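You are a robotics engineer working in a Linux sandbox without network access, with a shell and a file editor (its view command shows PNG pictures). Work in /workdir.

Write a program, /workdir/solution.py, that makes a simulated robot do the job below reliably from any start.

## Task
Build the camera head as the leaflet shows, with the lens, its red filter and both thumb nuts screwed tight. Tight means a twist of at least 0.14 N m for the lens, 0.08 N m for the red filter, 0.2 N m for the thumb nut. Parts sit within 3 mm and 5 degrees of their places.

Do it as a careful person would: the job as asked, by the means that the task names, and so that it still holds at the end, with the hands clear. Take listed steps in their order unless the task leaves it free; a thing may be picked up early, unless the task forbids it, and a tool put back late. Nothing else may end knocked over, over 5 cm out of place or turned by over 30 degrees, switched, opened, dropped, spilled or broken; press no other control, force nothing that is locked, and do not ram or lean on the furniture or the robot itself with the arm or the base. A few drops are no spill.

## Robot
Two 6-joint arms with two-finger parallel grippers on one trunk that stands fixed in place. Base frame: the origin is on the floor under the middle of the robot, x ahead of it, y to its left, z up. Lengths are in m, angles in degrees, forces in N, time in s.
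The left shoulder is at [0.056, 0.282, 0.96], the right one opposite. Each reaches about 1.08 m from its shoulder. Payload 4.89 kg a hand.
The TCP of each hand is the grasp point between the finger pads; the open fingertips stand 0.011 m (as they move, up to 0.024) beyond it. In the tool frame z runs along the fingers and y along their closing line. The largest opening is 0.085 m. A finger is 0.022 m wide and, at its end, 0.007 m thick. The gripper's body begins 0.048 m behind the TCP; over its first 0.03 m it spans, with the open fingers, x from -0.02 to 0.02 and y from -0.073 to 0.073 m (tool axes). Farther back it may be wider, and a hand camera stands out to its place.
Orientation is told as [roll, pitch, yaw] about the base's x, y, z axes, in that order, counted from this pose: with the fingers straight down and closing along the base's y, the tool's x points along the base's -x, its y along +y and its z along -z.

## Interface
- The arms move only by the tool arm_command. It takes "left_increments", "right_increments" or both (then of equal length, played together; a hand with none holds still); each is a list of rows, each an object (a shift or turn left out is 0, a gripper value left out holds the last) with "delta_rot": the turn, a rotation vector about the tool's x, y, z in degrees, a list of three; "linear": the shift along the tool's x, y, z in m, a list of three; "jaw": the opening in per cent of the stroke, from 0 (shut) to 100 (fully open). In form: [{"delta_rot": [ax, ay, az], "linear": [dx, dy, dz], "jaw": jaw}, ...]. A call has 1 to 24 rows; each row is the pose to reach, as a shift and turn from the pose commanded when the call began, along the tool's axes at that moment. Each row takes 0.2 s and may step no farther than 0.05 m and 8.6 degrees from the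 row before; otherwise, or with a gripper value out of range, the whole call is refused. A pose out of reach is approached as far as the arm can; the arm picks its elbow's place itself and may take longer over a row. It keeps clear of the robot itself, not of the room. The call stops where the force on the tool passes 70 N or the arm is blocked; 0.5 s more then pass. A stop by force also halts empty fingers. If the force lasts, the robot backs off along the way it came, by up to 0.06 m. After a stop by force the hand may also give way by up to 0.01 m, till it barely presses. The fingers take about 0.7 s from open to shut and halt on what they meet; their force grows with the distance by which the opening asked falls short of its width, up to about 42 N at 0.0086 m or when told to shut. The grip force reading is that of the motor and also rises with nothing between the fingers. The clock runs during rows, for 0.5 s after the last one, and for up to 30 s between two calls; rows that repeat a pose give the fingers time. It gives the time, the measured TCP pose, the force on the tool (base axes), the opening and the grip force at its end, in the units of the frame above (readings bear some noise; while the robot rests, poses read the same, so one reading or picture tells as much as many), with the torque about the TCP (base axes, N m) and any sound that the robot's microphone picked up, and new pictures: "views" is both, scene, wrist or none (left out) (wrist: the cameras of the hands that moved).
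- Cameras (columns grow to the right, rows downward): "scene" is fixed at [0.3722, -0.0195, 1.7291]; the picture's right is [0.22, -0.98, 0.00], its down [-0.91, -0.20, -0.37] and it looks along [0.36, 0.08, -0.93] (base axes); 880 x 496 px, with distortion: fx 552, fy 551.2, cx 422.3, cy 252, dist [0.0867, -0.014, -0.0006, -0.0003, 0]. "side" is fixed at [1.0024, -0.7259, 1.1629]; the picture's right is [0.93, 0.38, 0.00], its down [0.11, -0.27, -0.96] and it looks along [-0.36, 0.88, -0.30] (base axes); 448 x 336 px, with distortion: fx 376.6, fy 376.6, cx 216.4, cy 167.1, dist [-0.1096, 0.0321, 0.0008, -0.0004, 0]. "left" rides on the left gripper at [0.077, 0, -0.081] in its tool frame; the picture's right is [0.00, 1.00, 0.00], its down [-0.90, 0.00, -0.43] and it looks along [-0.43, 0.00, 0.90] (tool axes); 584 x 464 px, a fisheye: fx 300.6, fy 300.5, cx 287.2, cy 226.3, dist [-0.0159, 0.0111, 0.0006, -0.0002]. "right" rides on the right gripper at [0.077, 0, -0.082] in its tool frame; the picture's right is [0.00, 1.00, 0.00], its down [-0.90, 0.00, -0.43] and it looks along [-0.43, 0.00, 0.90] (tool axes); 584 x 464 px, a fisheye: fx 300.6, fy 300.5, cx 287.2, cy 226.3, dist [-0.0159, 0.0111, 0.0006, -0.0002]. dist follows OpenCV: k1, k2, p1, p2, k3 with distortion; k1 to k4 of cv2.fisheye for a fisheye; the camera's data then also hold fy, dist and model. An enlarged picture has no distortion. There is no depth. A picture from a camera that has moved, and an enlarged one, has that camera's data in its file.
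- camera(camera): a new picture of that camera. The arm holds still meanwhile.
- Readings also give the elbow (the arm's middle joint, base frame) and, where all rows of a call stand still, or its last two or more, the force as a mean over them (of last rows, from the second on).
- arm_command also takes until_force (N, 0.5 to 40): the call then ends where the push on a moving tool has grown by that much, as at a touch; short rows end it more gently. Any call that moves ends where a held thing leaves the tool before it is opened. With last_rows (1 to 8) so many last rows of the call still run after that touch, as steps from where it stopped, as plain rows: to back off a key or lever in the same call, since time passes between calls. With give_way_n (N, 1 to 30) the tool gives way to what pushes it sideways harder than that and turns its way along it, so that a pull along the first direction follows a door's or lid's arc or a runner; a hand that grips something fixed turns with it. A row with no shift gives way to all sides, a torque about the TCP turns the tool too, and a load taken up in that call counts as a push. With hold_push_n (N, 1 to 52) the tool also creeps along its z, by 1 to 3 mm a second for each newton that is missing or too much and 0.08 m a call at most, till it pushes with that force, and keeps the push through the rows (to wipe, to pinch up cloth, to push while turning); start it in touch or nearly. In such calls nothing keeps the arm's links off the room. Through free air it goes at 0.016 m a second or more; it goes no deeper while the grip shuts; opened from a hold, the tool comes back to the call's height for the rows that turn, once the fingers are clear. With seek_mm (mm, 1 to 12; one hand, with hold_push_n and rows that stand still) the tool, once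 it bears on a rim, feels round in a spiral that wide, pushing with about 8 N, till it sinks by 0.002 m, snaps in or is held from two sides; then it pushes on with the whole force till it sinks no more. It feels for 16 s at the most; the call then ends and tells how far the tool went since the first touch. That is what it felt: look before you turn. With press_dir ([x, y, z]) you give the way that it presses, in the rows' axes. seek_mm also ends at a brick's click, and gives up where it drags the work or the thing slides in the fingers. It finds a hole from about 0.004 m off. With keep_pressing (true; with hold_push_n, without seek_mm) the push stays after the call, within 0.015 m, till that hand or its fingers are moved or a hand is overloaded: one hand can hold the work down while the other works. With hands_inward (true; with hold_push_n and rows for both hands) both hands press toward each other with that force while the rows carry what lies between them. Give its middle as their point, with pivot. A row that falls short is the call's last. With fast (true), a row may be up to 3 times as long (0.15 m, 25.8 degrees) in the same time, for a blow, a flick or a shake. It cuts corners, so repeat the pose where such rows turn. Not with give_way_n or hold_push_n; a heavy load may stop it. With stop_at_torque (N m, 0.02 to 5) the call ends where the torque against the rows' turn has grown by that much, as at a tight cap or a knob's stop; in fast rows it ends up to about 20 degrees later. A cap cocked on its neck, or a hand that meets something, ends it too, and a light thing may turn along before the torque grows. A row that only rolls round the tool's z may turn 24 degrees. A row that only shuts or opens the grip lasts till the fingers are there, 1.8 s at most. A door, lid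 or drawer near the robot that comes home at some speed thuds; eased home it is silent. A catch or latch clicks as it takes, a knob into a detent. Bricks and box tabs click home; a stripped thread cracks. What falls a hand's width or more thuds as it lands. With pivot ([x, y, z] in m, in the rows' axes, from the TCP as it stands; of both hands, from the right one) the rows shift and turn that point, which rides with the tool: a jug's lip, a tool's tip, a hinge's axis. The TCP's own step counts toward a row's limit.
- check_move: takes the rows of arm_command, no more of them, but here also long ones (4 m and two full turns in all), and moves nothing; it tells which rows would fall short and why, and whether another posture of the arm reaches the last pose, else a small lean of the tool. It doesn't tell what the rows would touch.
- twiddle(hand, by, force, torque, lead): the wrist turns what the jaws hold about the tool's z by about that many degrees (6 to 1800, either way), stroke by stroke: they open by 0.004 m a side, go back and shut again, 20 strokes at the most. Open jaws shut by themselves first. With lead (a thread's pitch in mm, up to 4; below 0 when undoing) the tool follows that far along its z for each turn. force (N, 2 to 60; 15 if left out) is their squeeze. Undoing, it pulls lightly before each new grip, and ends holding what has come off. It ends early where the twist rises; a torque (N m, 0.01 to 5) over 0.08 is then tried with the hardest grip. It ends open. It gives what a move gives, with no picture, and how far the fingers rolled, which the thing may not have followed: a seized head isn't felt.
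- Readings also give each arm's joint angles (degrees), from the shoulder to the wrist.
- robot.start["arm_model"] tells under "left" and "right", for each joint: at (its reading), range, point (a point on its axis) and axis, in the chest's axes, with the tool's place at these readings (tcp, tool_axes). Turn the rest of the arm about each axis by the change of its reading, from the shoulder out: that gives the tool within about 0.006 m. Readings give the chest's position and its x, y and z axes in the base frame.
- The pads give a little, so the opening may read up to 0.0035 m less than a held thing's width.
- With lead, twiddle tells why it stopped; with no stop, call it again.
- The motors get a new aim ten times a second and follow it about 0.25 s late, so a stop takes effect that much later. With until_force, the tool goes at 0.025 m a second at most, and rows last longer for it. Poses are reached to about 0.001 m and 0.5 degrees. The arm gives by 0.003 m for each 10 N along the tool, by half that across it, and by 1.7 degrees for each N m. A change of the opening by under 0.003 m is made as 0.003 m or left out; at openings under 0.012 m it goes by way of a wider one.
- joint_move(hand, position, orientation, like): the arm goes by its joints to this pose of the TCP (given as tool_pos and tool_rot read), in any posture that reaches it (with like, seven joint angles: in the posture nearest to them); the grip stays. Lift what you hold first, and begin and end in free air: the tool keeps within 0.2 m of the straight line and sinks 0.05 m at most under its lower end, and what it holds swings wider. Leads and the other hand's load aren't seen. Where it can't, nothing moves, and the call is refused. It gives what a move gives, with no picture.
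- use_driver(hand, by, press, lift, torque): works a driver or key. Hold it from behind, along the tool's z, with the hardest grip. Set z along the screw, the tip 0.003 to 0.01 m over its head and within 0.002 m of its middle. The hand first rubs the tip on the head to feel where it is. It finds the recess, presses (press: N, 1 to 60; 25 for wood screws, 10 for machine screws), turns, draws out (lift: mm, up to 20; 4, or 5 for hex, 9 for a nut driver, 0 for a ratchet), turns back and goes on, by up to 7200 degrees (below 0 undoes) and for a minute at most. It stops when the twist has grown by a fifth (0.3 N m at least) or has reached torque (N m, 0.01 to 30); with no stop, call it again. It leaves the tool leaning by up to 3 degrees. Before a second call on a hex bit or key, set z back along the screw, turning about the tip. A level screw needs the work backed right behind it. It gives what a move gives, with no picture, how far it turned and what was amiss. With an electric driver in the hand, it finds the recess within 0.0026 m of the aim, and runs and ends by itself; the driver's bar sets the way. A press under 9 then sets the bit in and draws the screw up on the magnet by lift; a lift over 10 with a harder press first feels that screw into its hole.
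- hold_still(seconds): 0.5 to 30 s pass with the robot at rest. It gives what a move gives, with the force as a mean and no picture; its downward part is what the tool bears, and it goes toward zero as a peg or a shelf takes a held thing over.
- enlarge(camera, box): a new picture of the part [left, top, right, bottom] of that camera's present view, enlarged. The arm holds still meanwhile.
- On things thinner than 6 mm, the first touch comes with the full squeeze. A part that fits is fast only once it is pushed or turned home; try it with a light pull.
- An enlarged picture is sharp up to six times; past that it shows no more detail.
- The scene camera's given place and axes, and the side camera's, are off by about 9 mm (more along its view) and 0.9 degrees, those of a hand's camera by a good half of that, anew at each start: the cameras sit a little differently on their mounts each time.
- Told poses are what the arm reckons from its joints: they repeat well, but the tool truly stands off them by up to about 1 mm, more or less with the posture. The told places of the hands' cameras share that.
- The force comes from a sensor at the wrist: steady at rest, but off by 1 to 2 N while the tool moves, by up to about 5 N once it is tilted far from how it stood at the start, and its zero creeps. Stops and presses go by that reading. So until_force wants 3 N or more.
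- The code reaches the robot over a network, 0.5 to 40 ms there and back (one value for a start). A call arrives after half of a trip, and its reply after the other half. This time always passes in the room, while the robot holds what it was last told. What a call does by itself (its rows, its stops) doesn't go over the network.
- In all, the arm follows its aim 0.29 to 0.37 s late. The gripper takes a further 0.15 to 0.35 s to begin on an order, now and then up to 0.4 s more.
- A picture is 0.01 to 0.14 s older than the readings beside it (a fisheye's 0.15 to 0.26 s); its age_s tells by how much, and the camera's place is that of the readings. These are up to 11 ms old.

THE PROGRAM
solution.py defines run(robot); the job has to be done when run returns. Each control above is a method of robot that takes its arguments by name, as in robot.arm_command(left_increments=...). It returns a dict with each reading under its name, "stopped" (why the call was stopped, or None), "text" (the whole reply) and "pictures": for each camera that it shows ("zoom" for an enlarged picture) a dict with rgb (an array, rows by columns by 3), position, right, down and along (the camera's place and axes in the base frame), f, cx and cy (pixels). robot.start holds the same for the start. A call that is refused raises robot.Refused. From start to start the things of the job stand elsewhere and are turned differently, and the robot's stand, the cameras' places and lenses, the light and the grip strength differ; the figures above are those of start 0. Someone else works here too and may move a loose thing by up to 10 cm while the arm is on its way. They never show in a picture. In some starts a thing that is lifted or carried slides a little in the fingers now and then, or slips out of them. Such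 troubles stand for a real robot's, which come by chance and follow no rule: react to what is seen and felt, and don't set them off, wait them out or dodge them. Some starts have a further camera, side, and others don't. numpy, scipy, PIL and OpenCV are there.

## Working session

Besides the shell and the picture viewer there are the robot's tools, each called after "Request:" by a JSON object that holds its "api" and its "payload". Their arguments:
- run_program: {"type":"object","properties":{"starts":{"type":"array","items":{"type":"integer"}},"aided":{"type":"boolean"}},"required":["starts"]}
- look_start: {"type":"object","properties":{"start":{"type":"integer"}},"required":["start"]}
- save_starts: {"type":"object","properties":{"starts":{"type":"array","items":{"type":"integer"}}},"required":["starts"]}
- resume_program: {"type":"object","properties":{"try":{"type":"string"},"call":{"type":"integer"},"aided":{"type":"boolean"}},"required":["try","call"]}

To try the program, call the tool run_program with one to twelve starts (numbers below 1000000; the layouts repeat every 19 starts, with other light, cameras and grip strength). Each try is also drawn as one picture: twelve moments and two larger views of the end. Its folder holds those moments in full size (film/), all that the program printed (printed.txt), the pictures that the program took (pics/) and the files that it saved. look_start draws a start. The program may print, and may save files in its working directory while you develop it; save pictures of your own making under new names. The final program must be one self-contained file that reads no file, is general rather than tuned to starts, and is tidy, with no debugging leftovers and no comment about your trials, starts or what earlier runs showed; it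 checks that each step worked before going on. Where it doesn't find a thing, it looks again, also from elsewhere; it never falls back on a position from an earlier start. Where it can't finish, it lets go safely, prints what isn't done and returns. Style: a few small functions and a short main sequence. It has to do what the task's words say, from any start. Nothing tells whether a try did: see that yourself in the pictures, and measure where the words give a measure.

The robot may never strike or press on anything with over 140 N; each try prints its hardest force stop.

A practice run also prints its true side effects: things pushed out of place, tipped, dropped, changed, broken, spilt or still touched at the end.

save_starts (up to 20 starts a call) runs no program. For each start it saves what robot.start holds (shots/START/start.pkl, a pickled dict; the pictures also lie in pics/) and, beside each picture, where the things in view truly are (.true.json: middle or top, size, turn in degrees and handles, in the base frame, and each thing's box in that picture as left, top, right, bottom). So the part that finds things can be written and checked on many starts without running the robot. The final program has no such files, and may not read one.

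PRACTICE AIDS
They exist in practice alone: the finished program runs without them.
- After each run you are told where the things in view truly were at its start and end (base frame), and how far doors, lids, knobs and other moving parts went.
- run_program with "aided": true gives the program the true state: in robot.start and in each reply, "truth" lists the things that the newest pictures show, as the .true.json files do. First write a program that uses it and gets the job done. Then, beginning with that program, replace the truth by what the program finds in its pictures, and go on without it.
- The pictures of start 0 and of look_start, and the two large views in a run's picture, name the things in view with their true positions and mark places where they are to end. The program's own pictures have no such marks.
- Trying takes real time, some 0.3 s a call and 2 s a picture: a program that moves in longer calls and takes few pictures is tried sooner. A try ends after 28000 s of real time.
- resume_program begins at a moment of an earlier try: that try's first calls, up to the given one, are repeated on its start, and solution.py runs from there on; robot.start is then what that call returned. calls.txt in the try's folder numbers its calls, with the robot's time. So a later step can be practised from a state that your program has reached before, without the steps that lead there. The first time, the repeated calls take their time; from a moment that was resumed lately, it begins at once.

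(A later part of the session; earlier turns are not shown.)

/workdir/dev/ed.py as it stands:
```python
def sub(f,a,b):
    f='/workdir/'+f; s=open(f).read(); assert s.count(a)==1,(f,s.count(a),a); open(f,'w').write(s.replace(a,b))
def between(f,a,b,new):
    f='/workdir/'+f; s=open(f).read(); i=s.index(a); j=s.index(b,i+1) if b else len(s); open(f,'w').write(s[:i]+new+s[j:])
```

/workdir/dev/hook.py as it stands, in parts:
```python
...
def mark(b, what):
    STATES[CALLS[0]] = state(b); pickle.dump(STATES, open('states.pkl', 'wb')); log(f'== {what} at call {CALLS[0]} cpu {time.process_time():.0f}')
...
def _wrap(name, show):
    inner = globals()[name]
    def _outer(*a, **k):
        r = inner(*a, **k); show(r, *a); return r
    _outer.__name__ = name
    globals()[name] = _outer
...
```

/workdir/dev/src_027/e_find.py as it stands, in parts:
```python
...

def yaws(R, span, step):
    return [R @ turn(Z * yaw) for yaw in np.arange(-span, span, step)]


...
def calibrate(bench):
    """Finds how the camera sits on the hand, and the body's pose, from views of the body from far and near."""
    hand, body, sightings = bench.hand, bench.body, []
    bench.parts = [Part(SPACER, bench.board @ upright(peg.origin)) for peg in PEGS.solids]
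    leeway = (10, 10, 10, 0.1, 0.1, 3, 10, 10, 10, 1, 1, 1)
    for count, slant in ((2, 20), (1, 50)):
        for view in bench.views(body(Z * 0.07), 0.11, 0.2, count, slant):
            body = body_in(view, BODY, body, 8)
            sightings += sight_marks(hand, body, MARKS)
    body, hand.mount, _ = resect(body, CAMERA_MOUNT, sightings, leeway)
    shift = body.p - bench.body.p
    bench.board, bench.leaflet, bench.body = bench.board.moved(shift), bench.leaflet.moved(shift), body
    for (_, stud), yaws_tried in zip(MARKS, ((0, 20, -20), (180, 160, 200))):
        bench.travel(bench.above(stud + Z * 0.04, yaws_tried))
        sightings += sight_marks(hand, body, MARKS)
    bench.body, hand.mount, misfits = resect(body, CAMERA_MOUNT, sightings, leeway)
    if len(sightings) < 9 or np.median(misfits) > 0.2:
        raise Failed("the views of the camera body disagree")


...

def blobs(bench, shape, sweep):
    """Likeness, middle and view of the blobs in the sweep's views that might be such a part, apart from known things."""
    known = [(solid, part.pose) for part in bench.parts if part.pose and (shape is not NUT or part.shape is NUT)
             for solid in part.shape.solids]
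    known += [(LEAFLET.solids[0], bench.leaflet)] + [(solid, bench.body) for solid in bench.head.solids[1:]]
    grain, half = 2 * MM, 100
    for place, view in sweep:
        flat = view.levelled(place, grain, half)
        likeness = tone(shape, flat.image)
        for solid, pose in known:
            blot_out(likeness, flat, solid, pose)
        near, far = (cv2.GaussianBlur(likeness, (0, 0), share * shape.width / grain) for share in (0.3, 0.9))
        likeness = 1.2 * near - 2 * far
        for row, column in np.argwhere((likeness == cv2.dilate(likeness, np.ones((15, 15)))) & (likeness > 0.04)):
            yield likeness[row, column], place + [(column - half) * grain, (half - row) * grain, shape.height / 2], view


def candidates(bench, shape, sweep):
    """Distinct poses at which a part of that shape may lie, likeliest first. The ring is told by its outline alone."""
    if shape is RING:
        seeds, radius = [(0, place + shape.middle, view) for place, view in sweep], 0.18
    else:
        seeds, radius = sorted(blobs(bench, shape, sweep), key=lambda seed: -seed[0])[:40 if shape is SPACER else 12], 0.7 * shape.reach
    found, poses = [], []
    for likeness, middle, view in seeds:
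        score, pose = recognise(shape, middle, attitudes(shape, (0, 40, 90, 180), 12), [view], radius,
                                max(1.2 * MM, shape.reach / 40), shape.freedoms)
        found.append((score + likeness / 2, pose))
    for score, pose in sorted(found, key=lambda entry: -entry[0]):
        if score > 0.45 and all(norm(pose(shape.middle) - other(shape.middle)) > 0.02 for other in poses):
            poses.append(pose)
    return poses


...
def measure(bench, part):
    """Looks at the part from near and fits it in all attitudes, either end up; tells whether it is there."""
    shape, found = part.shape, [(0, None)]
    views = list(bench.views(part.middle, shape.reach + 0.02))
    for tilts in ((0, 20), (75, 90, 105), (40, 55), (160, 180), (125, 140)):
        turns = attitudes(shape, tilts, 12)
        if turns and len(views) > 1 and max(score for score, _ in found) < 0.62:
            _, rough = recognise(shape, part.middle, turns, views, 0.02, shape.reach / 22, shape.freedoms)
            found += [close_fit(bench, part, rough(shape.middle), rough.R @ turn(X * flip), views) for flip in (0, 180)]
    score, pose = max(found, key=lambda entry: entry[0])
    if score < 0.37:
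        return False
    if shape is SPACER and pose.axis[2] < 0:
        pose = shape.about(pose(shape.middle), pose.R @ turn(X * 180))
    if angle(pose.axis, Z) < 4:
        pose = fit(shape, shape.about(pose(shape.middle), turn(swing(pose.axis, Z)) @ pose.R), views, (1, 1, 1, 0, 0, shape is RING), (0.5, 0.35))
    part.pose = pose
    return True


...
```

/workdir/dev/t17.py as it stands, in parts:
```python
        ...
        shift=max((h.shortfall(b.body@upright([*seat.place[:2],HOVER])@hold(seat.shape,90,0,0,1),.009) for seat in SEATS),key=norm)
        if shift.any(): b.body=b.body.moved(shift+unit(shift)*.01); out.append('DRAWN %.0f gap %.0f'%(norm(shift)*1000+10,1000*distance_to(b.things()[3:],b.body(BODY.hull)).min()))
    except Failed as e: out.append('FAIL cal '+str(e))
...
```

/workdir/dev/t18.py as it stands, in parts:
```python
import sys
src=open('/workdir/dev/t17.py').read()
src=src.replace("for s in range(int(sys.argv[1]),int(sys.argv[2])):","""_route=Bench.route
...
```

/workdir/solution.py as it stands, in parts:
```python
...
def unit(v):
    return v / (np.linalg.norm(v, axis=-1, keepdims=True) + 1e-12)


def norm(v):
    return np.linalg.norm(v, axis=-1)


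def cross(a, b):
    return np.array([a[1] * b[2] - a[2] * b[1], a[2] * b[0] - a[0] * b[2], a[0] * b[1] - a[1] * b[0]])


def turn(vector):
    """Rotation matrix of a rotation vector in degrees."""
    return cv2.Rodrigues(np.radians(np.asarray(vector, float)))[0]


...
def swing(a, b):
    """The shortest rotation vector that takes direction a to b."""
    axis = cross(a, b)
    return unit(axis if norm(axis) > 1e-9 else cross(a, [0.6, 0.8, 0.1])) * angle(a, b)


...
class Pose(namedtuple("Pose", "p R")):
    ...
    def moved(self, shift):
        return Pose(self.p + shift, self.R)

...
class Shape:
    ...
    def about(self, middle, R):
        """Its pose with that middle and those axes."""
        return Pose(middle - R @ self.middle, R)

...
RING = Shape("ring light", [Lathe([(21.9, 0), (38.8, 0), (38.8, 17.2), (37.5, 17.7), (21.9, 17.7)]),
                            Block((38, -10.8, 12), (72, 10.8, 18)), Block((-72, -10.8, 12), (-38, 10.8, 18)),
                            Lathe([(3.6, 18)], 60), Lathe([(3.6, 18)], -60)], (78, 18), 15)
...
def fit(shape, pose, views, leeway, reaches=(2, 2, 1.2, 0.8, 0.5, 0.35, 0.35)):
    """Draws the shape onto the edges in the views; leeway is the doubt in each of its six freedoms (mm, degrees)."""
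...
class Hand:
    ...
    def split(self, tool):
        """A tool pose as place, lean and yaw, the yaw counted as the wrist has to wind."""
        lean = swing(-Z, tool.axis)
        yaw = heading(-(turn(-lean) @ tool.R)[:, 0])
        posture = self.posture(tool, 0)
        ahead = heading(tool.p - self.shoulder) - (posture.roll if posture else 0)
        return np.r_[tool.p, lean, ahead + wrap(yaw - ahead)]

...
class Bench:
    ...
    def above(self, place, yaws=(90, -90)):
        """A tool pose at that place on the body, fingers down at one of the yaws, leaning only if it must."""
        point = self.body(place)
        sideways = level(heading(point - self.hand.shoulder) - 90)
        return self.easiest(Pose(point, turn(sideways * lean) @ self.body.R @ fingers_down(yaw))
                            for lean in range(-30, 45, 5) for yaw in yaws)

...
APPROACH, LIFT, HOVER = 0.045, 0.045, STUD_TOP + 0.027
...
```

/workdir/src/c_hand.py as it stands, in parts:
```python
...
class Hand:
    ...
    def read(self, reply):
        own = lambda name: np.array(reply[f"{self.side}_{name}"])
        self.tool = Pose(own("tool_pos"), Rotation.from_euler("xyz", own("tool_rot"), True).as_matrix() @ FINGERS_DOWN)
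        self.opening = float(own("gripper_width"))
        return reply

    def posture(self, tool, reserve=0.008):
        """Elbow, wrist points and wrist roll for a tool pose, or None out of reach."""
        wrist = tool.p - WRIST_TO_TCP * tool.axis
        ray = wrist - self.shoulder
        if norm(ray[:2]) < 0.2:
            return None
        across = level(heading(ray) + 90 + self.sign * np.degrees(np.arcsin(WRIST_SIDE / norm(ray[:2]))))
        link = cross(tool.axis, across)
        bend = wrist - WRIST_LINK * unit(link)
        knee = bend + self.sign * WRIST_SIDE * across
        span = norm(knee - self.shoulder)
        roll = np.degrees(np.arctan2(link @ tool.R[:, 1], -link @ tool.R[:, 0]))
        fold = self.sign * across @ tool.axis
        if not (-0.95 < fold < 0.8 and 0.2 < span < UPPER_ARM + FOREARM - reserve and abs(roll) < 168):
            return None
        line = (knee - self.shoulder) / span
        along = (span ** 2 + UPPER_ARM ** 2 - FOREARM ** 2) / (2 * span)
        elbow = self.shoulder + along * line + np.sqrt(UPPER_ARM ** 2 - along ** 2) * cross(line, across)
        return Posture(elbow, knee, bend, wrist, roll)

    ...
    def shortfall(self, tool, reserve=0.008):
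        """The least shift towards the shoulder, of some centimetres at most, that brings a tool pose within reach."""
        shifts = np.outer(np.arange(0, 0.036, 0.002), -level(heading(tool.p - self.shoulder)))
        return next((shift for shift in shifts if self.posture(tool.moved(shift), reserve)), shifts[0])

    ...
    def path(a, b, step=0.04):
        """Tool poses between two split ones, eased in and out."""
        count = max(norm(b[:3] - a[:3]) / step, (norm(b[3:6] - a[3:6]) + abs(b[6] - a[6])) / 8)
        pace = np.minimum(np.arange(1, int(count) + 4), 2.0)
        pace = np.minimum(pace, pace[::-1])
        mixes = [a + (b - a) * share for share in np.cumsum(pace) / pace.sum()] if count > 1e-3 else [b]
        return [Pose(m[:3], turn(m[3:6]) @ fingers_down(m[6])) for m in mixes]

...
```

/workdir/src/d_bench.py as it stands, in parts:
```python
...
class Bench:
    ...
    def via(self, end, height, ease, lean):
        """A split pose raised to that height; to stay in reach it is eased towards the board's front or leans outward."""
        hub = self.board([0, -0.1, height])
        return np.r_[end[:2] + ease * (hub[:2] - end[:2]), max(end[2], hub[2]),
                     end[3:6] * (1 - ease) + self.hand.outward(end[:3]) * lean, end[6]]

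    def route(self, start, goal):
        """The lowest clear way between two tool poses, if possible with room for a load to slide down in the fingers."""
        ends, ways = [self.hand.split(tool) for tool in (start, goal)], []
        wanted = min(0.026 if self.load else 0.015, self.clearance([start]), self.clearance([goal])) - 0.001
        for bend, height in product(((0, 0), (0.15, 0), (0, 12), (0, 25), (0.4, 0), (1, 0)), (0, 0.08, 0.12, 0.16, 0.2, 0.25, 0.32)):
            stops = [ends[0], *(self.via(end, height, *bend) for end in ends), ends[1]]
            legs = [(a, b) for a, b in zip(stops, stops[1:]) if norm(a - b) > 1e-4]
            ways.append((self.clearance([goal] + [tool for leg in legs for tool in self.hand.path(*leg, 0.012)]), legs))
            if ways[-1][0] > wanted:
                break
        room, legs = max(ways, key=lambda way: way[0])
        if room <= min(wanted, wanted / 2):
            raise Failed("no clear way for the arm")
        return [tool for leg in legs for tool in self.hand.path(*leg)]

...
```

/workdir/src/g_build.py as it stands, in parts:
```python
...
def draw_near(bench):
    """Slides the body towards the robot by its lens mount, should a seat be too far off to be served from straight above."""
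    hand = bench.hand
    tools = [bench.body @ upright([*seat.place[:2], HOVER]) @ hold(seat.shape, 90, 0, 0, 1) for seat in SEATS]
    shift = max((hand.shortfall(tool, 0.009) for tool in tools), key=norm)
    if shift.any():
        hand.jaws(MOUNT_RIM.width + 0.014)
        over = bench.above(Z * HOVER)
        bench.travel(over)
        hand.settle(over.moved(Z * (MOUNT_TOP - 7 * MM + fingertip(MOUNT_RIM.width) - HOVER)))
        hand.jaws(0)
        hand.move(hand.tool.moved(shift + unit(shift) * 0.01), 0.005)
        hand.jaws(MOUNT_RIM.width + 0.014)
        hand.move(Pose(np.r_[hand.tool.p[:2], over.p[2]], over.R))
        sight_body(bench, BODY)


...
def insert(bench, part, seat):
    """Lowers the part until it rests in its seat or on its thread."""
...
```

```bash
cd /workdir; python3 - <<'E'
import sys,re; sys.path.insert(0,'dev')
from ed import *
sub('src/g_build.py','bench.above(Z * HOVER)','bench.above(Z * HOVER, (45, -135))')
sub('src/g_build.py','hand.tool.moved(shift + unit(shift) * 0.01)','hand.tool.moved(unit(shift) * min(norm(shift) + 0.01, 0.046))')
sub('src/c_hand.py','np.arange(0, 0.036, 0.002)','np.arange(0, 0.045, 0.002)')
sub('dev/t17.py','shift+unit(shift)*.01','unit(shift)*min(norm(shift)+.01,.046)')
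# tidy names
s=open('src/e_find.py').read()
s=s.replace('def yaws(R, span, step):\n','def spun(R, span, step):\n    """R turned about its z by up to span degrees either way."""\n')
s=re.sub(r'\byaws\((np\.eye|board\.R|body\.R)',r'spun(\1',s)
s=s.replace('for (_, stud), yaws_tried in','for (_, stud), yaws in').replace('yaws_tried','yaws')
s=s.replace('def blobs(bench, shape, sweep):','def blobs(bench, shape, seen):').replace("in the sweep's views that","in the views seen that").replace('for place, view in sweep:','for place, view in seen:')
s=s.replace('def candidates(bench, shape, sweep):','def candidates(bench, shape, seen):').replace('for place, view in sweep], 0.18','for place, view in seen], 0.18').replace('blobs(bench, shape, sweep)','blobs(bench, shape, seen)')
open('src/e_find.py','w').write(s)
s=open('src/c_hand.py').read()
s=s.replace('        line = (knee - self.shoulder) / span','        chord = (knee - self.shoulder) / span').replace('along * line +','along * chord +').replace('cross(line, across)','cross(chord, across)')
open('src/c_hand.py','w').write(s)
E
grep -n "yaws\|sweep\|\bline\b" src/*.py | cut -c1-170; bash dev/mk.sh; python3 -m pyflakes solution.py; awk 'length>140' solution.py | wc -l; awk '{ if (length>m) m=length } END {print m}' solution.py; wc solution.py
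cat > dev/exp16.py <<'E'

_shortfall = Hand.shortfall
Hand.shortfall = lambda self, tool, reserve=0.008: _shortfall(self, tool, 0.032 if reserve == 0.009 else reserve)
_wrap('draw_near', lambda r, b: mark(b, 'drawn'))
E
bash dev/mk.sh dev/hook.py dev/exp16.py
```

```text
src/b_shapes.py:35:                    yield line(rim + Z * low, rim + Z * high, gap)
src/b_shapes.py:52:            yield line(*(self.origin + self.half * np.insert(signs, along, end) for end in (-1, 1)), gap)
src/b_shapes.py:59:def line(start, end, gap):
src/d_bench.py:105:    def above(self, place, yaws=(90, -90)):
src/d_bench.py:106:        """A tool pose at that place on the body, fingers down at one of the yaws, leaning only if it must."""
src/d_bench.py:109:                            for lean in range(-30, 45, 5) for yaw in yaws)
src/e_find.py:70:    for (_, stud), yaws in zip(MARKS, ((0, 20, -20), (180, 160, 200))):
src/e_find.py:71:        bench.travel(bench.above(stud + Z * 0.04, yaws))
src/e_find.py:135:def sweep(bench, places):
src/e_find.py:146:    seen = sweep(bench, WHOLE_BOARD)
src/e_find.py:195:        for part.pose in candidates(bench, part.shape, sweep(bench, places))[:3]:
src/g_build.py:22:def in_line(bench, part, seat, height, yaws):
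src/g_build.py:23:    """The easiest tool pose that holds the part in line with its seat, its foot at that height."""
src/g_build.py:25:    return bench.easiest((bench.body @ upright(place, yaw) @ part.held.inverse() for yaw in yaws), 2 * MM, laden=False)
src/g_build.py:45:    hand, yaws = bench.hand, (0, 180) if part.shape is RING else (90, -90)
src/g_build.py:46:    hand.move(in_line(bench, part, seat, HOVER, yaws))
src/g_build.py:47:    hand.settle(in_line(bench, part, seat, seat.entry + 0.004, yaws), part.held.p)
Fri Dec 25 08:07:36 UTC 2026
1
146
 1209  7638 59688 solution.py
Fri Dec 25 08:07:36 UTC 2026
python3.13: No module named pyflakes
```

Request:
{"api": "run_program", "payload": {"starts": [94,90]}}

```text
start 94: the program ran to its end; ended at 1443 s after 487 calls; force stops 0; side effects: none; picture: runs/031_start94/film.png
truly, at the start (base frame, m): camera body middle [0.778, 0.052, 0.806], turned -43.0 degrees; ring light middle [0.909, -0.156, 0.759], turned -23.0 degrees; spacer middle [0.683, 0.2, 0.793], turned -43.0 degrees; spacer middle [0.632, 0.248, 0.793], turned -43.0 degrees; lens middle [0.571, 0.02, 0.768], turned 1.0 degrees; red filter middle [0.475, 0.129, 0.756], turned 18.0 degrees; thumb nut middle [0.744, -0.172, 0.757], turned 167.0 degrees; thumb nut middle [0.628, -0.013, 0.757], turned -160.0 degrees; camera kit board middle [0.747, 0.019, 0.754], turned -43.0 degrees
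truly, at the end (base frame, m): camera body middle [0.749, 0.035, 0.806], turned -50.0 degrees; ring light middle [0.75, 0.035, 0.845], turned -50.0 degrees; spacer middle [0.787, -0.011, 0.805], turned -39.0 degrees; spacer middle [0.711, 0.081, 0.805], turned -43.0 degrees; lens middle [0.749, 0.035, 0.826], turned -32.0 degrees; red filter middle [0.749, 0.035, 0.851], turned 19.0 degrees; thumb nut middle [0.711, 0.081, 0.861], turned 177.0 degrees; thumb nut middle [0.788, -0.011, 0.861], turned -158.0 degrees
truly, parts that move: brown mailer left inner wall turns from 90 (shut) to 0 (open) degrees: 0 at the start, 0 to 0 on the way, 0 at the end
install: the lens has been moved
done lens 453.5
done red filter 622.3
done spacer 683.1
done spacer 745.2
done ring light 822.0
done thumb nut 1123.2
done thumb nut 1429.6
The camera head is built.

start 90: the program ran to its end; ended at 1483 s after 499 calls; force stops 0; side effects: none; picture: runs/031_start90/film.png
truly, at the start (base frame, m): camera body middle [0.772, 0.061, 0.806], turned -49.0 degrees; ring light middle [0.992, -0.007, 0.758], turned -151.0 degrees; spacer middle [0.694, 0.218, 0.793], turned -49.0 degrees; spacer middle [0.647, 0.271, 0.793], turned -49.0 degrees; lens middle [0.567, 0.18, 0.768], turned 161.0 degrees; red filter middle [0.529, 0.038, 0.756], turned 95.0 degrees; thumb nut middle [0.776, -0.121, 0.757], turned -179.0 degrees; thumb nut middle [0.692, -0.092, 0.757], turned 146.0 degrees; leaflet middle [0.927, 0.353, 0.873], turned -51.0 degrees; camera kit board middle [0.738, 0.031, 0.754], turned -49.0 degrees
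truly, at the end (base frame, m): camera body middle [0.748, 0.045, 0.806], turned -54.0 degrees; ring light middle [0.749, 0.046, 0.845], turned -54.0 degrees; spacer middle [0.783, -0.003, 0.805], turned -51.0 degrees; spacer middle [0.713, 0.094, 0.805], turned -62.0 degrees; lens middle [0.748, 0.045, 0.826], turned 2.0 degrees; red filter middle [0.748, 0.045, 0.851], turned 104.0 degrees; thumb nut middle [0.784, -0.003, 0.861], turned -176.0 degrees; thumb nut middle [0.712, 0.094, 0.861], turned 141.0 degrees
done lens 403.9
done red filter 567.9
done spacer 633.9
done spacer 745.1
done ring light 881.2
done thumb nut 1170.3
done thumb nut 1467.8
The camera head is built.
```

```bash
cd /workdir; bash dev/lg2.sh 031_start94 031_start90; grep -n -B14 "== drawn" runs/031_start94/log.txt | cut -c1-220; grep -n "resect" runs/031_start94/log.txt | cut -c1-30,60-220 | tail -30
```

```text
=== 031_start94
 board 0.79 0.57@0 0.58@0 M:ring; 0.80@1 0.47@180 M:thum; 0.85@1 0.45@180 M:thum; 0.77@1 0.42@157 M:red; 0.76@90 0.45@92 M:lens; @ 64 t 111.3
 BODY34.2 0.78@90 0.45@94 M:lens; GF/l50/o49 
   !! ('the lens has been moved',) ['pick', 'fetch', 'install']
   M:lens NO; M:lens NO; 0.71@90 0.42@91 M:lens; GF/l40/o49 b0.86 h(-26.8 -0.1 36.7|44 0) down 0.75@0 M:lens; GT/l0/o49 b0.79 h(0.5 0.1 50.0|-0 -0) fg37 in(-0.1 -0.1 57.1) T0.1:360 T0.1:360 T0.1:360 T0.1:295! T0.2:0! b0.86 ok-0.1 @ 184 t 453.5
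 0.80@1 0.52@179 M:red; GT/l0/o50 b0.80 h(0.2 -0.2 27.8|-1 1) fg37 in(-0.4 0.6 96.7) T0.1:360 T0.1:360 T0.1:295! T0.14:0! BODY1.2 b0.91 ok-0.4 @ 229 t 622.3
 0.73@0 0.71@180 M:spac; GT/l0/o28 b0.86 h(0.1 -0.1 85.0|0 -0) fg37 in(60.3 0.2 11.8) b0.88 ok-0.9 @ 267 t 683.1
 0.69@0 0.69@180 M:spac; GT/l0/o28 b0.88 h(0.1 0.1 83.8|-0 -0) fg37 in(-59.9 0.3 11.5) b0.88 ok-0.9 @ 305 t 745.2
 0.56@0 0.55@1 M:ring; GT/l0/o85 b0.68 h(0.2 -0.2 16.0|0 -0) fg36 fg37 SEEK fg36 in(-0.4 0.3 87.3) b0.70 ok-0.1 @ 346 t 822.0
 0.89@0 0.42@180 M:thum; GT/l0/o39 b0.90 h(-0.5 -0.1 28.6|0 -0) fg37 in(60.4 0.0 109.8) T0.1:360 T0.1:360 T0.1:360 T0.1:360 T0.1:360 T0.1:360 T0.1:1! T0.26:14! BODY5.2 b0.95 ok+0.1 @ 413 t 1123.2
 0.85@0 0.41@180 M:thum; GT/l0/o39 b0.88 h(-0.5 -0.2 28.8|0 -0) fg37 in(-60.3 0.3 109.7) T0.1:360 T0.1:360 T0.1:360 T0.1:360 T0.1:360 T0.1:360 T0.1:9! T0.26:6! BODY4.0 b0.95 ok+0.1 @ 483 t 1429.6

=== 031_start90
 board 0.78 0.52@14 M:ring; 0.84@1 0.42@179 M:thum; 0.79@1 M:thum; 0.79@0 0.55@176 M:red; 0.48@89 0.48@89 M:lens; @ 64 t 111.1
 BODY27.5 0.62@90 M:lens; GF/l30/o49 b0.84 h(-29.9 -0.5 31.9|50 0) down 0.78@0 M:lens; GT/l0/o49 b0.76 h(-0.4 0.3 49.2|-0 -1) fg32 in(-0.0 0.0 56.8) T0.1:360 T0.1:360 T0.1:360 T0.1:295! T0.2:0! BODY1.7 b0.83 ok-0.3 @ 156 t 403.9
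 0.77@0 0.55@176 M:red; GT/l0/o50 b0.82 h(-0.2 -0.4 27.7|0 0) fg33 in(0.2 0.1 96.9) T0.1:360 T0.1:360 T0.1:295! T0.14:0! b0.91 ok-0.3 @ 199 t 567.9
 0.70@0 0.70@180 M:spac; GT/l0/o28 b0.88 h(-0.3 -0.3 85.2|0 -0) fg33 fg33 SEEK fg33 in(60.2 -3.6 10.8) b0.83 ok-1.0 @ 237 t 633.9
 0.71@0 0.71@180 M:spac; GF/l10/o28 b0.85 h(11.9 -0.3 83.8|-10 -0) down 0.59@0 0.47@178 0.59@1 0.67@180 M:spac; GT/l0/o28 b0.77 h(0.6 -0.4 82.9|0 0) fg32 in(-60.3 0.4 12.5) b0.86 ok-1.2 @ 303 t 745.1
 0.52@14 0.52@14 M:ring; GF/l36/o85 b0.58 h(-14.0 -0.5 12.7|44 0) down 0.56@1 0.56@1 M:ring; GT/l0/o85 b0.58 h(-0.4 -0.5 16.3|0 0) fg32 in(-0.4 0.4 85.8) b0.69 ok-0.3 @ 366 t 881.2
 0.83@0 0.44@180 M:thum; GT/l0/o39 b0.87 h(-0.2 -0.4 28.3|1 -0) fg33 in(60.2 -0.3 109.7) T0.1:360 T0.1:360 T0.1:360 T0.1:360 T0.1:360 T0.1:350! T0.26:6! BODY1.4 b0.92 ok-0.0 @ 429 t 1170.3
 0.72@0 0.43@180 M:thum; GT/l0/o39 b0.87 h(0.2 -0.4 27.3|1 0) fg33 in(-59.9 0.4 109.6) T0.1:360 T0.1:360 T0.1:360 T0.1:360 T0.1:360 T0.1:360 T0.1:1! T0.26:6! b0.92 ok-0.0 @ 494 t 1467.8

118-#69 t122.7 settle<draw_near<get_bearings  p[778.4  51.4 822.6] r[-0.3, 0.1, 2.2] F[0.2, 0.4, 0.4] M[-0.04, 0.02, 0.02] w48.0 g0  
119-#70 t124.1 settle<draw_near<get_bearings  p[778.4  51.3 822.9] r[-0.3, 0.1, 2.2] F[0.0, -0.5, 0.1] M[0.07, -0.01, 0.03] w48.0 g0  
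120-#71 t125.6 jaws<draw_near<get_bearings  p[778.3  51.6 823. ] r[-0.2, 0.1, 2.4] F[0.4, 0.9, 0.2] M[0.33, 0.13, -0.08] w32.8 g38  
121-#72 t128.4 move<draw_near<get_bearings  p[748.6  34.1 823.3] r[-0.1, 0.0, 2.3] F[3.1, 0.7, 0.4] M[0.26, 0.07, -0.12] w32.8 g36  
122-#73 t129.9 jaws<draw_near<get_bearings  p[748.6  34.1 823.3] r[-0.1, 0.0, 2.3] F[0.5, 0.0, 0.3] M[0.01, 0.07, 0.01] w48.4 g0  
123-#74 t131.7 move<draw_near<get_bearings  p[748.5  34.2 889.1] r[-0.1, 0.0, 2.3] F[0.1, 0.1, 0.0] M[-0.01, 0.02, 0.0] w48.4 g0  
124-#75 view 36 sight_body<draw_near<get_bearings
125-#76 view 37 sight_marks<sight_body<draw_near
126-      agree stud tip 0.33
127-#77 view 38 sight_marks<sight_body<draw_near
128-      agree stud tip 0.75
129-      agree camera body 0.70
130-   resect 1 [0. 0.] [748.29  33.94 749.28] axis [ 0.   0.  57.3] yaw -42.85 
131-   body moved 34.18 []
132:== drawn at call 77 cpu 23
30:   resect 9 [0.05 0.04 0.022 0.01 0.01 0.01 0.06 0.05 0.   0.02 0.04 0.  ] [777.92  50.94 749.42] axis [-0.    0.02 57.3 ] yaw -42.62 [-2.94  1.08  3.12 -0.03 -0.16  0.37]
45:   resect 15 [0.09 0.06 0.001 0.01 0.04 0.01 0.06 0.07 0.02 0.02 0.05 0.03 0.01 0.15 0.06 0.18 0.06 0.03 0.07 0.06 0.03 0.16 0.02 0.02] [777.93  50.96 749.28] axis [ 0.01  0.05 57.3 ] yaw 
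130:   resect 1 [0. 0.] [748.20.  57.3] yaw -42.85 
263:   resect 2 [0.02 0.   0.0] axis [ 0.   0.  57.3] yaw -42.75 
306:   resect 2 [0.06 0.01 0.0] axis [ 0.  -0.  57.3] yaw -44.44 
346:   resect 2 [0.03 0.01 0.0] axis [ 0.   0.  57.3] yaw -44.42 
378:   resect 2 [0.01 0.   0.0] axis [ 0.  -0.  57.3] yaw -48.03 
420:   resect 2 [0.06 0.   0.0] axis [-0.   0.  57.3] yaw -48.01 
443:   resect 2 [0.09 0.   0.0] axis [-0.   0.  57.3] yaw -48.01 
485:   resect 2 [0.02 0.01 0.0] axis [-0.   0.  57.3] yaw -48.04 
508:   resect 2 [0.07 0.03 0.0] axis [-0.   0.  57.3] yaw -47.99 
552:   resect 2 [0.07 0.01 0.0] axis [ 0.   0.  57.3] yaw -47.99 
579:   resect 2 [0.02 0.   0.0] axis [-0.  -0.  57.3] yaw -48.02 
618:   resect 2 [0.11 0.   0.1] axis [-0.   0.  57.3] yaw -48.05 
672:   resect 1 [0. 0.] [751.00.  57.3] yaw -49.17 
711:   resect 1 [0. 0.] [750.90.  57.3] yaw -49.26 
766:   resect 0 [] [749.86  337.3] yaw -50.40 
```

View /workdir/runs/031_start94/film.png

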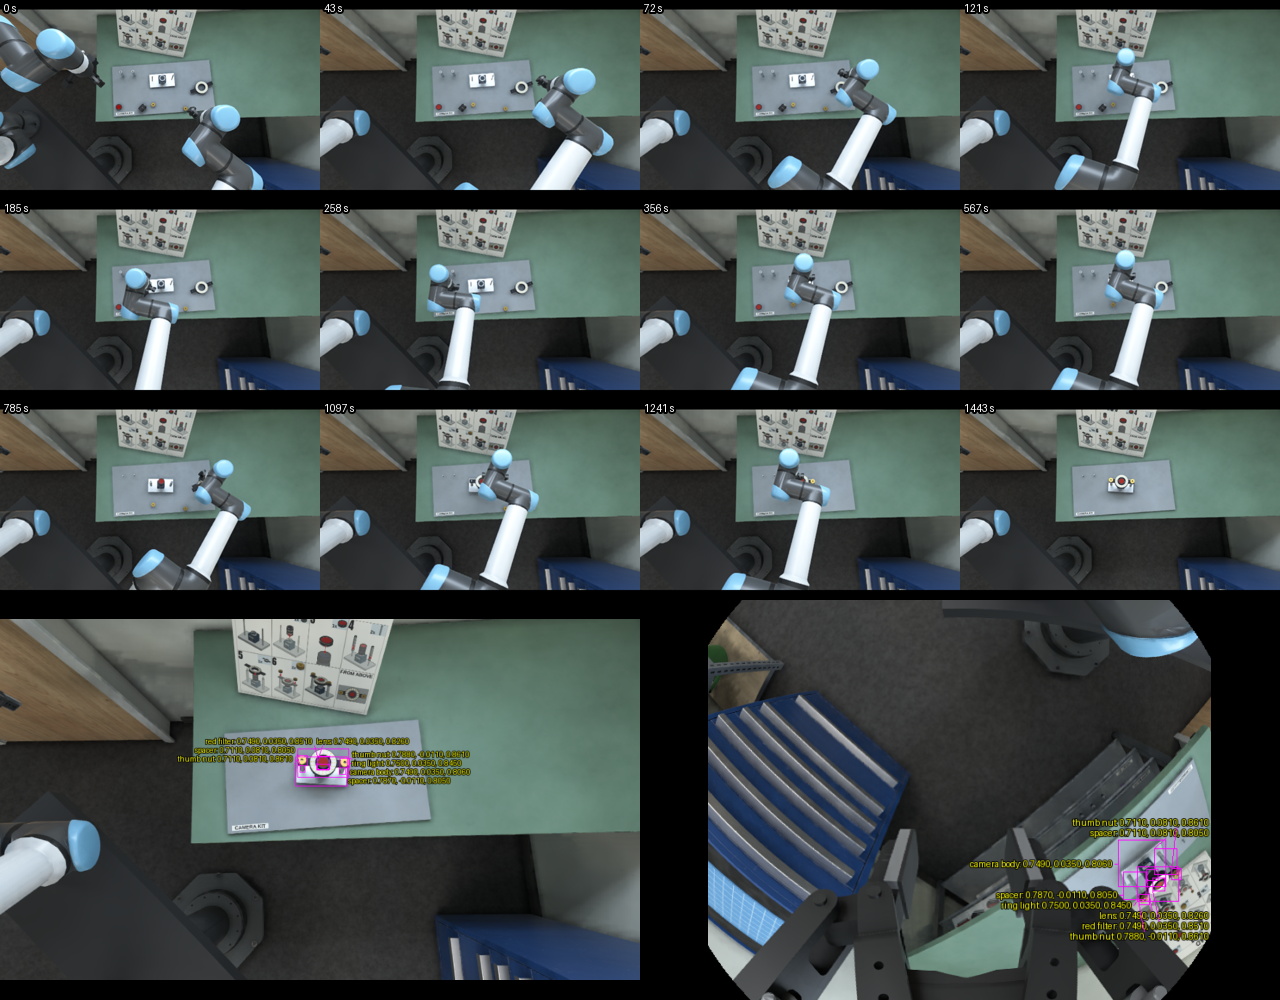

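```bash
cd /workdir; awk '/installed red filter/{f=1} f{print} /installed spacer/{if(f)exit}' runs/031_start90/log.txt | cut -c1-260 | sed -n '18,60p'; echo; awk '/installed spacer/{n++} n==2{print} /installed ring/{exit}' runs/031_start94/log.txt | cut -c1-260 | sed -n '22,60p'
```

```text
#209 t585.4 settle<pick<fetch  p[695.2 217.8 869. ] r[0.0, 0.1, 39.8] F[0.2, 0.0, 0.0] M[0.02, 0.04, -0.01] w28.0 g0  
#210 t586.9 settle<pick<fetch  p[694.  218.  868.4] r[0.0, 0.1, 39.8] F[-0.2, 0.2, 0.4] M[-0.01, -0.02, 0.0] w28.0 g0  
#211 t588.9 feel<pick<fetch {'until_force': 6} p[694.7 218.  835. ] r[0.0, 0.1, 39.8] F[0.1, 0.2, -0.2] M[-0.01, 0.02, 0.01] w28.0 g0  
#212 t590.6 move<settle<pick  p[695.  218.9 835.3] r[0.0, 0.1, 39.8] F[0.2, 0.2, -0.2] M[0.0, 0.02, -0.01] w28.0 g0  
#213 t592.0 settle<pick<fetch  p[695.  217.5 834.7] r[0.0, 0.1, 39.8] F[-0.8, 0.1, 0.1] M[-0.01, -0.1, 0.0] w28.0 g0  
#214 t593.5 settle<pick<fetch  p[694.9 217.5 835. ] r[0.0, 0.1, 39.8] F[-0.1, 0.0, 0.0] M[0.02, -0.01, -0.01] w28.0 g0  
#215 t594.9 settle<pick<fetch  p[694.8 218.7 835.3] r[0.0, 0.1, 39.8] F[0.0, -0.1, 0.0] M[0.04, 0.02, -0.01] w28.0 g0  
#216 t596.3 jaws<pick<fetch  p[694.9 218.7 835.4] r[0.0, 0.1, 39.8] F[0.0, -0.3, 0.0] M[0.05, 0.01, -0.01] w14.0 g33  
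#217 t598.6 move<lift<pick  p[694.4 217.9 879.3] r[0.0, 0.1, 39.8] F[0.3, -0.1, -0.4] M[0.03, 0.06, -0.02] w14.0 g33  
   picked [ 0.26  0.   84.8 ] axis [  0.1  -0.  -57.3] yaw 180.00
== picked at call 217 cpu 44
#218 t603.0 travel<present<install  p[785.1  -2.4 975.4] r[0.1, -0.1, 36.6] F[0.1, 0.0, -0.5] M[0.03, 0.03, -0.01] w14.0 g33  
#219 view 68 sight_body<present<install
#220 view 69 sight_marks<sight_body<present
      agree stud tip 0.80
#221 view 70 sight_marks<sight_body<present
      agree stud tip 0.73
      agree camera body 0.69
   resect 2 [0.03 0.   0.03 0.01] [749.1   45.76 750.76] axis [ 0.  -0.  57.3] yaw -53.68 
   body moved 0.16 []
#222 view 71 regard<present<install
      best spacer 0.88 [785.54  -2.15 890.16] axis [-0.12 -0.48 57.29] yaw 36.54
   held [-0.3  -0.27 85.24] axis [  0.24  -0.17 -57.3 ] yaw -179.99
== presented at call 222 cpu 49
#223 t609.5 move<insert<install  p[785.1  -2.3 975.3] r[-0.2, 0.2, 36.1] F[0.0, 0.1, -0.8] M[0.01, 0.02, -0.01] w14.0 g33  
#224 t611.1 move<settle<insert  p[784.2  -1.4 953.7] r[-0.2, 0.2, 36.6] F[0.1, 0.3, -0.2] M[-0.02, 0.01, 0.0] w14.0 g33  
#225 t612.5 settle<insert<install  p[784.3  -2.3 952.6] r[-0.2, 0.2, 36.6] F[0.3, 0.3, -0.3] M[-0.02, 0.06, 0.0] w14.0 g32  
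#226 t614.0 settle<insert<install  p[784.4  -2.3 952.9] r[-0.2, 0.2, 36.6] F[0.2, -0.2, -0.4] M[0.04, 0.04, -0.01] w14.0 g33  
#227 t615.6 feel<insert<install {'until_force': 4} p[784.7  -2.1 939. ] r[-0.3, 0.0, 36.6] F[-0.4, 0.3, 0.2] M[0.07, -0.08, 0.0] w14.0 g33 row 5: TOUCH; cp now lies on the row's line, as far along as t 
#228 t616.6 feel<insert<install {'until_force': 4} p[784.8  -1.9 938.8] r[-0.2, 0.1, 36.6] F[-0.4, 0.5, 0.4] M[0.04, -0.09, 0.01] w14.0 g33 row 2: TOUCH; cp now lies on the row's line, as far along as t 
#229 t627.5 insert<install<persist {'hold_push_n': 6, 'seek_mm': 2} p[785.1  -1.5 858.6] r[-0.3, 3.2, 36.6] F[0.6, 0.6, -0.1] M[0.05, -0.01, -0.01] w14.0 g33  {'the right tool went since the first touch': [0.0005, 0.0005, -0.0803]}
   TEXT ['the right tool went since the first touch: [0.0005, 0.0005, -0.0803]']
#230 t629.0 feel<insert<install {'until_force': 4} p[785.   -1.7 846.7] r[-0.3, 3.2, 36.7] F[-0.4, 0.6, 0.8] M[0.04, -0.11, 0.0] w14.0 g33 row 3: TOUCH; cp now lies on the row's line, as far along as t 
   inserted [60.25 -3.64 10.81] axis [-0.15  2.95 57.22] yaw 90.38
== inserted at call 230 cpu 49
#231 t630.2 jaws<let_go<install  p[784.9  -1.7 846.7] r[-0.3, 3.2, 36.7] F[-0.8, 0.0, 0.0] M[0.01, -0.11, 0.0] w28.0 g0  
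#232 t632.2 move<let_go<install  p[786.4  -0.1 891.4] r[-0.3, 3.2, 36.7] F[-0.2, -0.4, -0.3] M[0.08, -0.02, -0.03] w28.0 g0  
#233 t633.9 travel<confirm<install  p[784.8  -2.2 921. ] r[-0.3, 0.0, 36.5] F[-0.2, 0.2, -0.2] M[-0.01, -0.02, -0.02] w28.0 g0  
#234 view 72 sight_body<confirm<install
#235 view 73 sight_marks<sight_body<confirm
      agree stud tip 0.80
#236 view 74 sight_marks<sight_body<confirm
      agree stud tip 0.71

#317 t770.9 settle<pick<fetch  p[ 908.9 -156.8  787.8] r[0.2, 0.0, -23.2] F[0.2, -1.2, -0.3] M[0.19, 0.04, -0.03] w85.3 g0  
#318 t772.5 feel<pick<fetch {'until_force': 6} p[ 908.3 -156.   764.8] r[0.2, 0.0, -23.2] F[0.6, -1.5, 0.2] M[0.22, 0.1, -0.02] w85.3 g0  
#319 t774.2 move<settle<pick  p[ 908.4 -157.2  765.2] r[0.2, -0.1, -23.7] F[0.6, -1.2, -0.1] M[0.19, 0.09, -0.02] w85.3 g0  
#320 t775.8 settle<pick<fetch  p[ 909.  -156.5  765.2] r[-0.2, 0.1, -23.4] F[1.1, -1.0, -0.3] M[0.17, 0.16, -0.03] w85.3 g0  
#321 t777.3 settle<pick<fetch  p[ 908.7 -157.4  765.4] r[-0.2, 0.1, -23.4] F[0.6, -1.1, 0.5] M[0.19, 0.1, -0.03] w85.3 g0  
#322 t778.7 settle<pick<fetch  p[ 908.5 -155.6  765.4] r[-0.2, 0.1, -23.4] F[0.4, -1.5, 0.2] M[0.25, 0.07, -0.02] w85.3 g0  
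#323 t780.2 settle<pick<fetch  p[ 908.5 -157.3  764.5] r[-0.2, 0.1, -23.4] F[0.7, -0.9, 0.1] M[0.15, 0.12, -0.04] w85.3 g0  
#324 t782.3 jaws<pick<fetch  p[ 908.5 -156.8  765. ] r[-0.2, -0.1, -23.4] F[0.7, -1.3, -0.2] M[0.26, 0.12, -0.05] w78.0 g36  
#325 t784.5 move<lift<pick  p[ 908.1 -156.7  810.2] r[-0.2, -0.2, -23.4] F[0.7, -0.9, -1.1] M[0.16, 0.12, -0.03] w78.0 g37  
   picked [ 0.16  0.03 15.58] axis [  0.1  -0.2 -57.3] yaw 0.03
== picked at call 325 cpu 75
#326 t789.5 travel<present<install  p[748.6  35.1 905.1] r[-0.1, 0.0, 41.9] F[0.7, -1.4, -1.0] M[0.22, 0.11, -0.03] w78.0 g36  
#327 view 98 sight_body<present<install
#328 view 99 sight_marks<sight_body<present
      agree stud tip 0.81
#329 view 100 sight_marks<sight_body<present
      agree stud tip 0.79
      agree camera body 0.49
   resect 2 [0.07 0.01 0.07 0.01] [747.95  34.81 749.28] axis [ 0.   0.  57.3] yaw -47.99 
   body moved 0.44 []
#330 view 101 regard<present<install
      best ring light 0.68 [748.63  34.77 889.1 ] axis [-0.35 -0.16 57.29] yaw -138.10
   held [ 0.19 -0.21 16.  ] axis [  0.41  -0.08 -57.29] yaw -0.01
== presented at call 330 cpu 82
#331 t800.0 move<insert<install  p[748.5  33.9 904.9] r[-0.1, 0.2, -47.9] F[0.7, -0.5, -1.0] M[0.09, 0.11, -0.04] w78.0 g36  
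#332 t801.6 move<settle<insert  p[748.4  35.2 870.2] r[-0.2, 0.7, -47.9] F[0.4, -0.7, -1.1] M[0.14, 0.09, -0.02] w78.0 g36  
#333 t803.1 settle<insert<install  p[748.3  34.2 870.8] r[-0.1, 0.7, -47.9] F[0.6, -1.0, -1.3] M[0.16, 0.11, -0.03] w78.0 g36  
#334 t804.5 settle<insert<install  p[748.3  34.3 870.4] r[-0.2, 0.7, -47.9] F[0.7, -1.4, -1.3] M[0.23, 0.12, -0.04] w78.0 g36  
#335 t806.0 settle<insert<install  p[747.8  35.2 870.6] r[-0.2, 0.7, -47.9] F[1.0, -1.1, -1.1] M[0.17, 0.16, -0.02] w78.0 g36  
#336 t807.2 feel<insert<install {'until_force': 4} p[748.3  34.7 868. ] r[-0.2, 0.7, -47.9] F[1.0, -0.9, 0.6] M[0.14, 0.15, 0.02] w78.0 g36 row 3: TOUCH; cp now lies on the row's line, as far along as t 
#337 t808.3 feel<insert<install {'until_force': 4} p[748.3  34.7 867.9] r[-0.2, 0.7, -47.9] F[0.9, -1.2, 0.9] M[0.16, 0.13, -0.02] w78.0 g37 row 3: TOUCH; cp now lies on the row's line, as far along as t 
#338 t813.9 insert<install<persist {'hold_push_n': 6, 'seek_mm': 2} p[748.3  35.2 852.6] r[-0.2, 0.3, -45.4] F[0.5, -0.9, 0.8] M[0.17, 0.12, -0.01] w78.0 g36 row 4: it sank and bears again, or is held from two sides; cp is now the measured one {'the right tool
   TEXT ['the right tool went since the first touch: [0.0001, 0.0003, -0.015]', 'stopped in row 4 (right hand): it sank and bears again, or is held from two sides; the commanded pose is now the measured one']
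#339 t815.0 feel<insert<install {'until_force': 4} p[748.3  35.3 852.6] r[-0.2, 0.3, -45.4] F[0.4, -0.9, 0.6] M[0.13, 0.08, -0.03] w78.0 g36 row 2: TOUCH; cp now lies on the row's line, as far along as t 
   inserted [-0.39  0.3  87.32] axis [-0.11  0.12 57.3 ] yaw -177.40
== inserted at call 339 cpu 82
#340 t816.2 jaws<let_go<install  p[748.3  35.3 852.6] r[-0.2, 0.3, -45.4] F[0.5, -0.7, 0.5] M[0.13, 0.07, -0.02] w85.3 g0  
#341 t818.3 move<let_go<install  p[748.3  35.2 897.8] r[-0.2, 0.3, -45.4] F[0.9, -0.5, 0.0] M[0.09, 0.14, -0.03] w85.3 g0  
#342 t822.0 travel<confirm<install  p[749.   34.7 919.4] r[0.0, 0.3, 41.8] F[0.5, -0.9, -0.4] M[0.13, 0.07, -0.05] w85.3 g0  
```

```bash
cd /workdir; python3 - <<'E'
import sys; sys.path.insert(0,'dev')
from ed import *
sub('src/e_find.py','''        pose = fit(shape, shape.about(pose(shape.middle), turn(swing(pose.axis, Z)) @ pose.R), views, (1, 1, 1, 0, 0, shape is RING), (0.5, 0.35))
''','''        pose = shape.about(pose(shape.middle), turn(swing(pose.axis, Z)) @ pose.R)
        pose = fit(shape, pose, views, (1, 1, 1, 0, 0, shape is RING), (0.5, 0.35))
''')
sub('src/d_bench.py','''        for bend, height in product(((0, 0), (0.15, 0), (0, 12), (0, 25), (0.4, 0), (1, 0)), (0, 0.08, 0.12, 0.16, 0.2, 0.25, 0.32)):
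            stops = [ends[0], *(self.via(end, height, *bend) for end in ends), ends[1]]
''','''        detours = (0, 0), (0.15, 0), (0, 12), (0, 25), (0.4, 0), (1, 0)
        for (ease, lean), height in product(detours, (0, 0.08, 0.12, 0.16, 0.2, 0.25, 0.32)):
            stops = [ends[0], *(self.via(end, height, ease, lean) for end in ends), ends[1]]
''')
E
bash dev/mk.sh; python3 - <<'E'
import ast,collections,re
src=open('/workdir/solution.py').read(); t=ast.parse(src)
words=collections.Counter(re.findall(r'[A-Za-z_]\w*',src))
names=set()
for n in ast.walk(t):
    if isinstance(n,(ast.FunctionDef,ast.ClassDef)): names.add(n.name)
    if isinstance(n,ast.Name) and isinstance(n.ctx,ast.Store): names.add(n.id)
    if isinstance(n,ast.Attribute) and isinstance(n.ctx,ast.Store): names.add(n.attr)
    if isinstance(n,ast.alias): names.add(n.asname or n.name)
    if isinstance(n,ast.arg): names.add(n.arg)
print([n for n in names if words[n]<2])
for f in ast.walk(t):
    if isinstance(f,ast.FunctionDef):
        st={n.id for n in ast.walk(f) if isinstance(n,ast.Name) and isinstance(n.ctx,ast.Store)}|{a.arg for a in f.args.args}
        ld={n.id for n in ast.walk(f) if isinstance(n,ast.Name) and isinstance(n.ctx,ast.Load)}
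        if st-ld-{'_','self'}: print(f.name,st-ld-{'_'})
        if f.end_lineno-f.lineno>22: print('long',f.name,f.end_lineno-f.lineno)
print(max(map(len,src.split('\n'))), re.findall(r'\n\n\n\n',src), [l for l in src.split('\n') if '#' in l])
E
grep -n -B3 -A2 "^# ---" solution.py | cut -c1-100; python3 dev/t10.py | grep -c FAIL
```

```text
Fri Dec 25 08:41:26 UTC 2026
['run', '__call__', '__matmul__', 'BOARD_THICKNESS']
find_bench {'score'}
long choose_grip 25
long pick 23
edges {'eye'}
138 [] ['# ---------------------------------------------------------------- geometry', '# ---------------------------------------------------------------- shapes', "# Where a part's foot ends on the body and at what height it first meets its seat (m); pitch (mm) and least twist (N m) of its thread.", '# ---------------------------------------------------------------- seeing', '        template[rows, columns] = doubled / (1.1 + doubled @ doubled.mean(0))[:, None]  # rare directions weigh more', '# ---------------------------------------------------------------- the arms', '# ---------------------------------------------------------------- the bench and the way round it', '# ---------------------------------------------------------------- finding things', '# ---------------------------------------------------------------- picking up and setting down', '# ---------------------------------------------------------------- putting it together', '# ---------------------------------------------------------------- the job']
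19-    """A step did not work."""
20-
21-
22:# ---------------------------------------------------------------- geometry
23-
24-def unit(v):
--
96-    return turn(Z * yaw) @ FINGERS_DOWN
97-
98-
99:# ---------------------------------------------------------------- shapes
100-
101-class Lathe:
--
222-         *(Seat(SPACER, stud.origin + Z * PLATE_TOP, STUD_TOP) for stud in STUDS), Seat(RING, Z 
223-         *(Seat(NUT, stud.origin + Z * 104 * MM, STUD_TOP, 1.0, 0.2) for stud in STUDS)]
224-
225:# ---------------------------------------------------------------- seeing
226-
227-def camera_pose(picture):
--
380-    return scores[:, best].mean(), shape.about(middle, R)
381-
382-
383:# ---------------------------------------------------------------- the arms
384-
385-UPPER_ARM, FOREARM, WRIST_SIDE, WRIST_LINK, WRIST_TO_TCP = 0.425, 0.392, 0.134, 0.1, 0.242
--
541-        return View.of(picture, Pose(self.tool.p, camera_pose(picture).R @ CAMERA_MOUNT.R.T), se
542-
543-
544:# ---------------------------------------------------------------- the bench and the way round i
545-
546-def distance_to(things, points):
--
657-            yield self.hand.look(point, radius)
658-
659-
660:# ---------------------------------------------------------------- finding things
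661-
662-def spun(R, span, step):
--
871-    return norm(bench.body.p - before.p)
872-
873-
874:# ---------------------------------------------------------------- picking up and setting down
875-
876-APPROACH, LIFT, HOVER = 0.045, 0.045, STUD_TOP + 0.027
--
1048-    raise Failed(f"the {part.shape.name} won't stand upright")
1049-
1050-
1051:# ---------------------------------------------------------------- putting it together
1052-
1053-def draw_near(bench):
--
1156-    bench.parts.remove(part)
1157-
1158-
1159:# ---------------------------------------------------------------- the job
1160-
1161-def get_bearings(bench):
0
```

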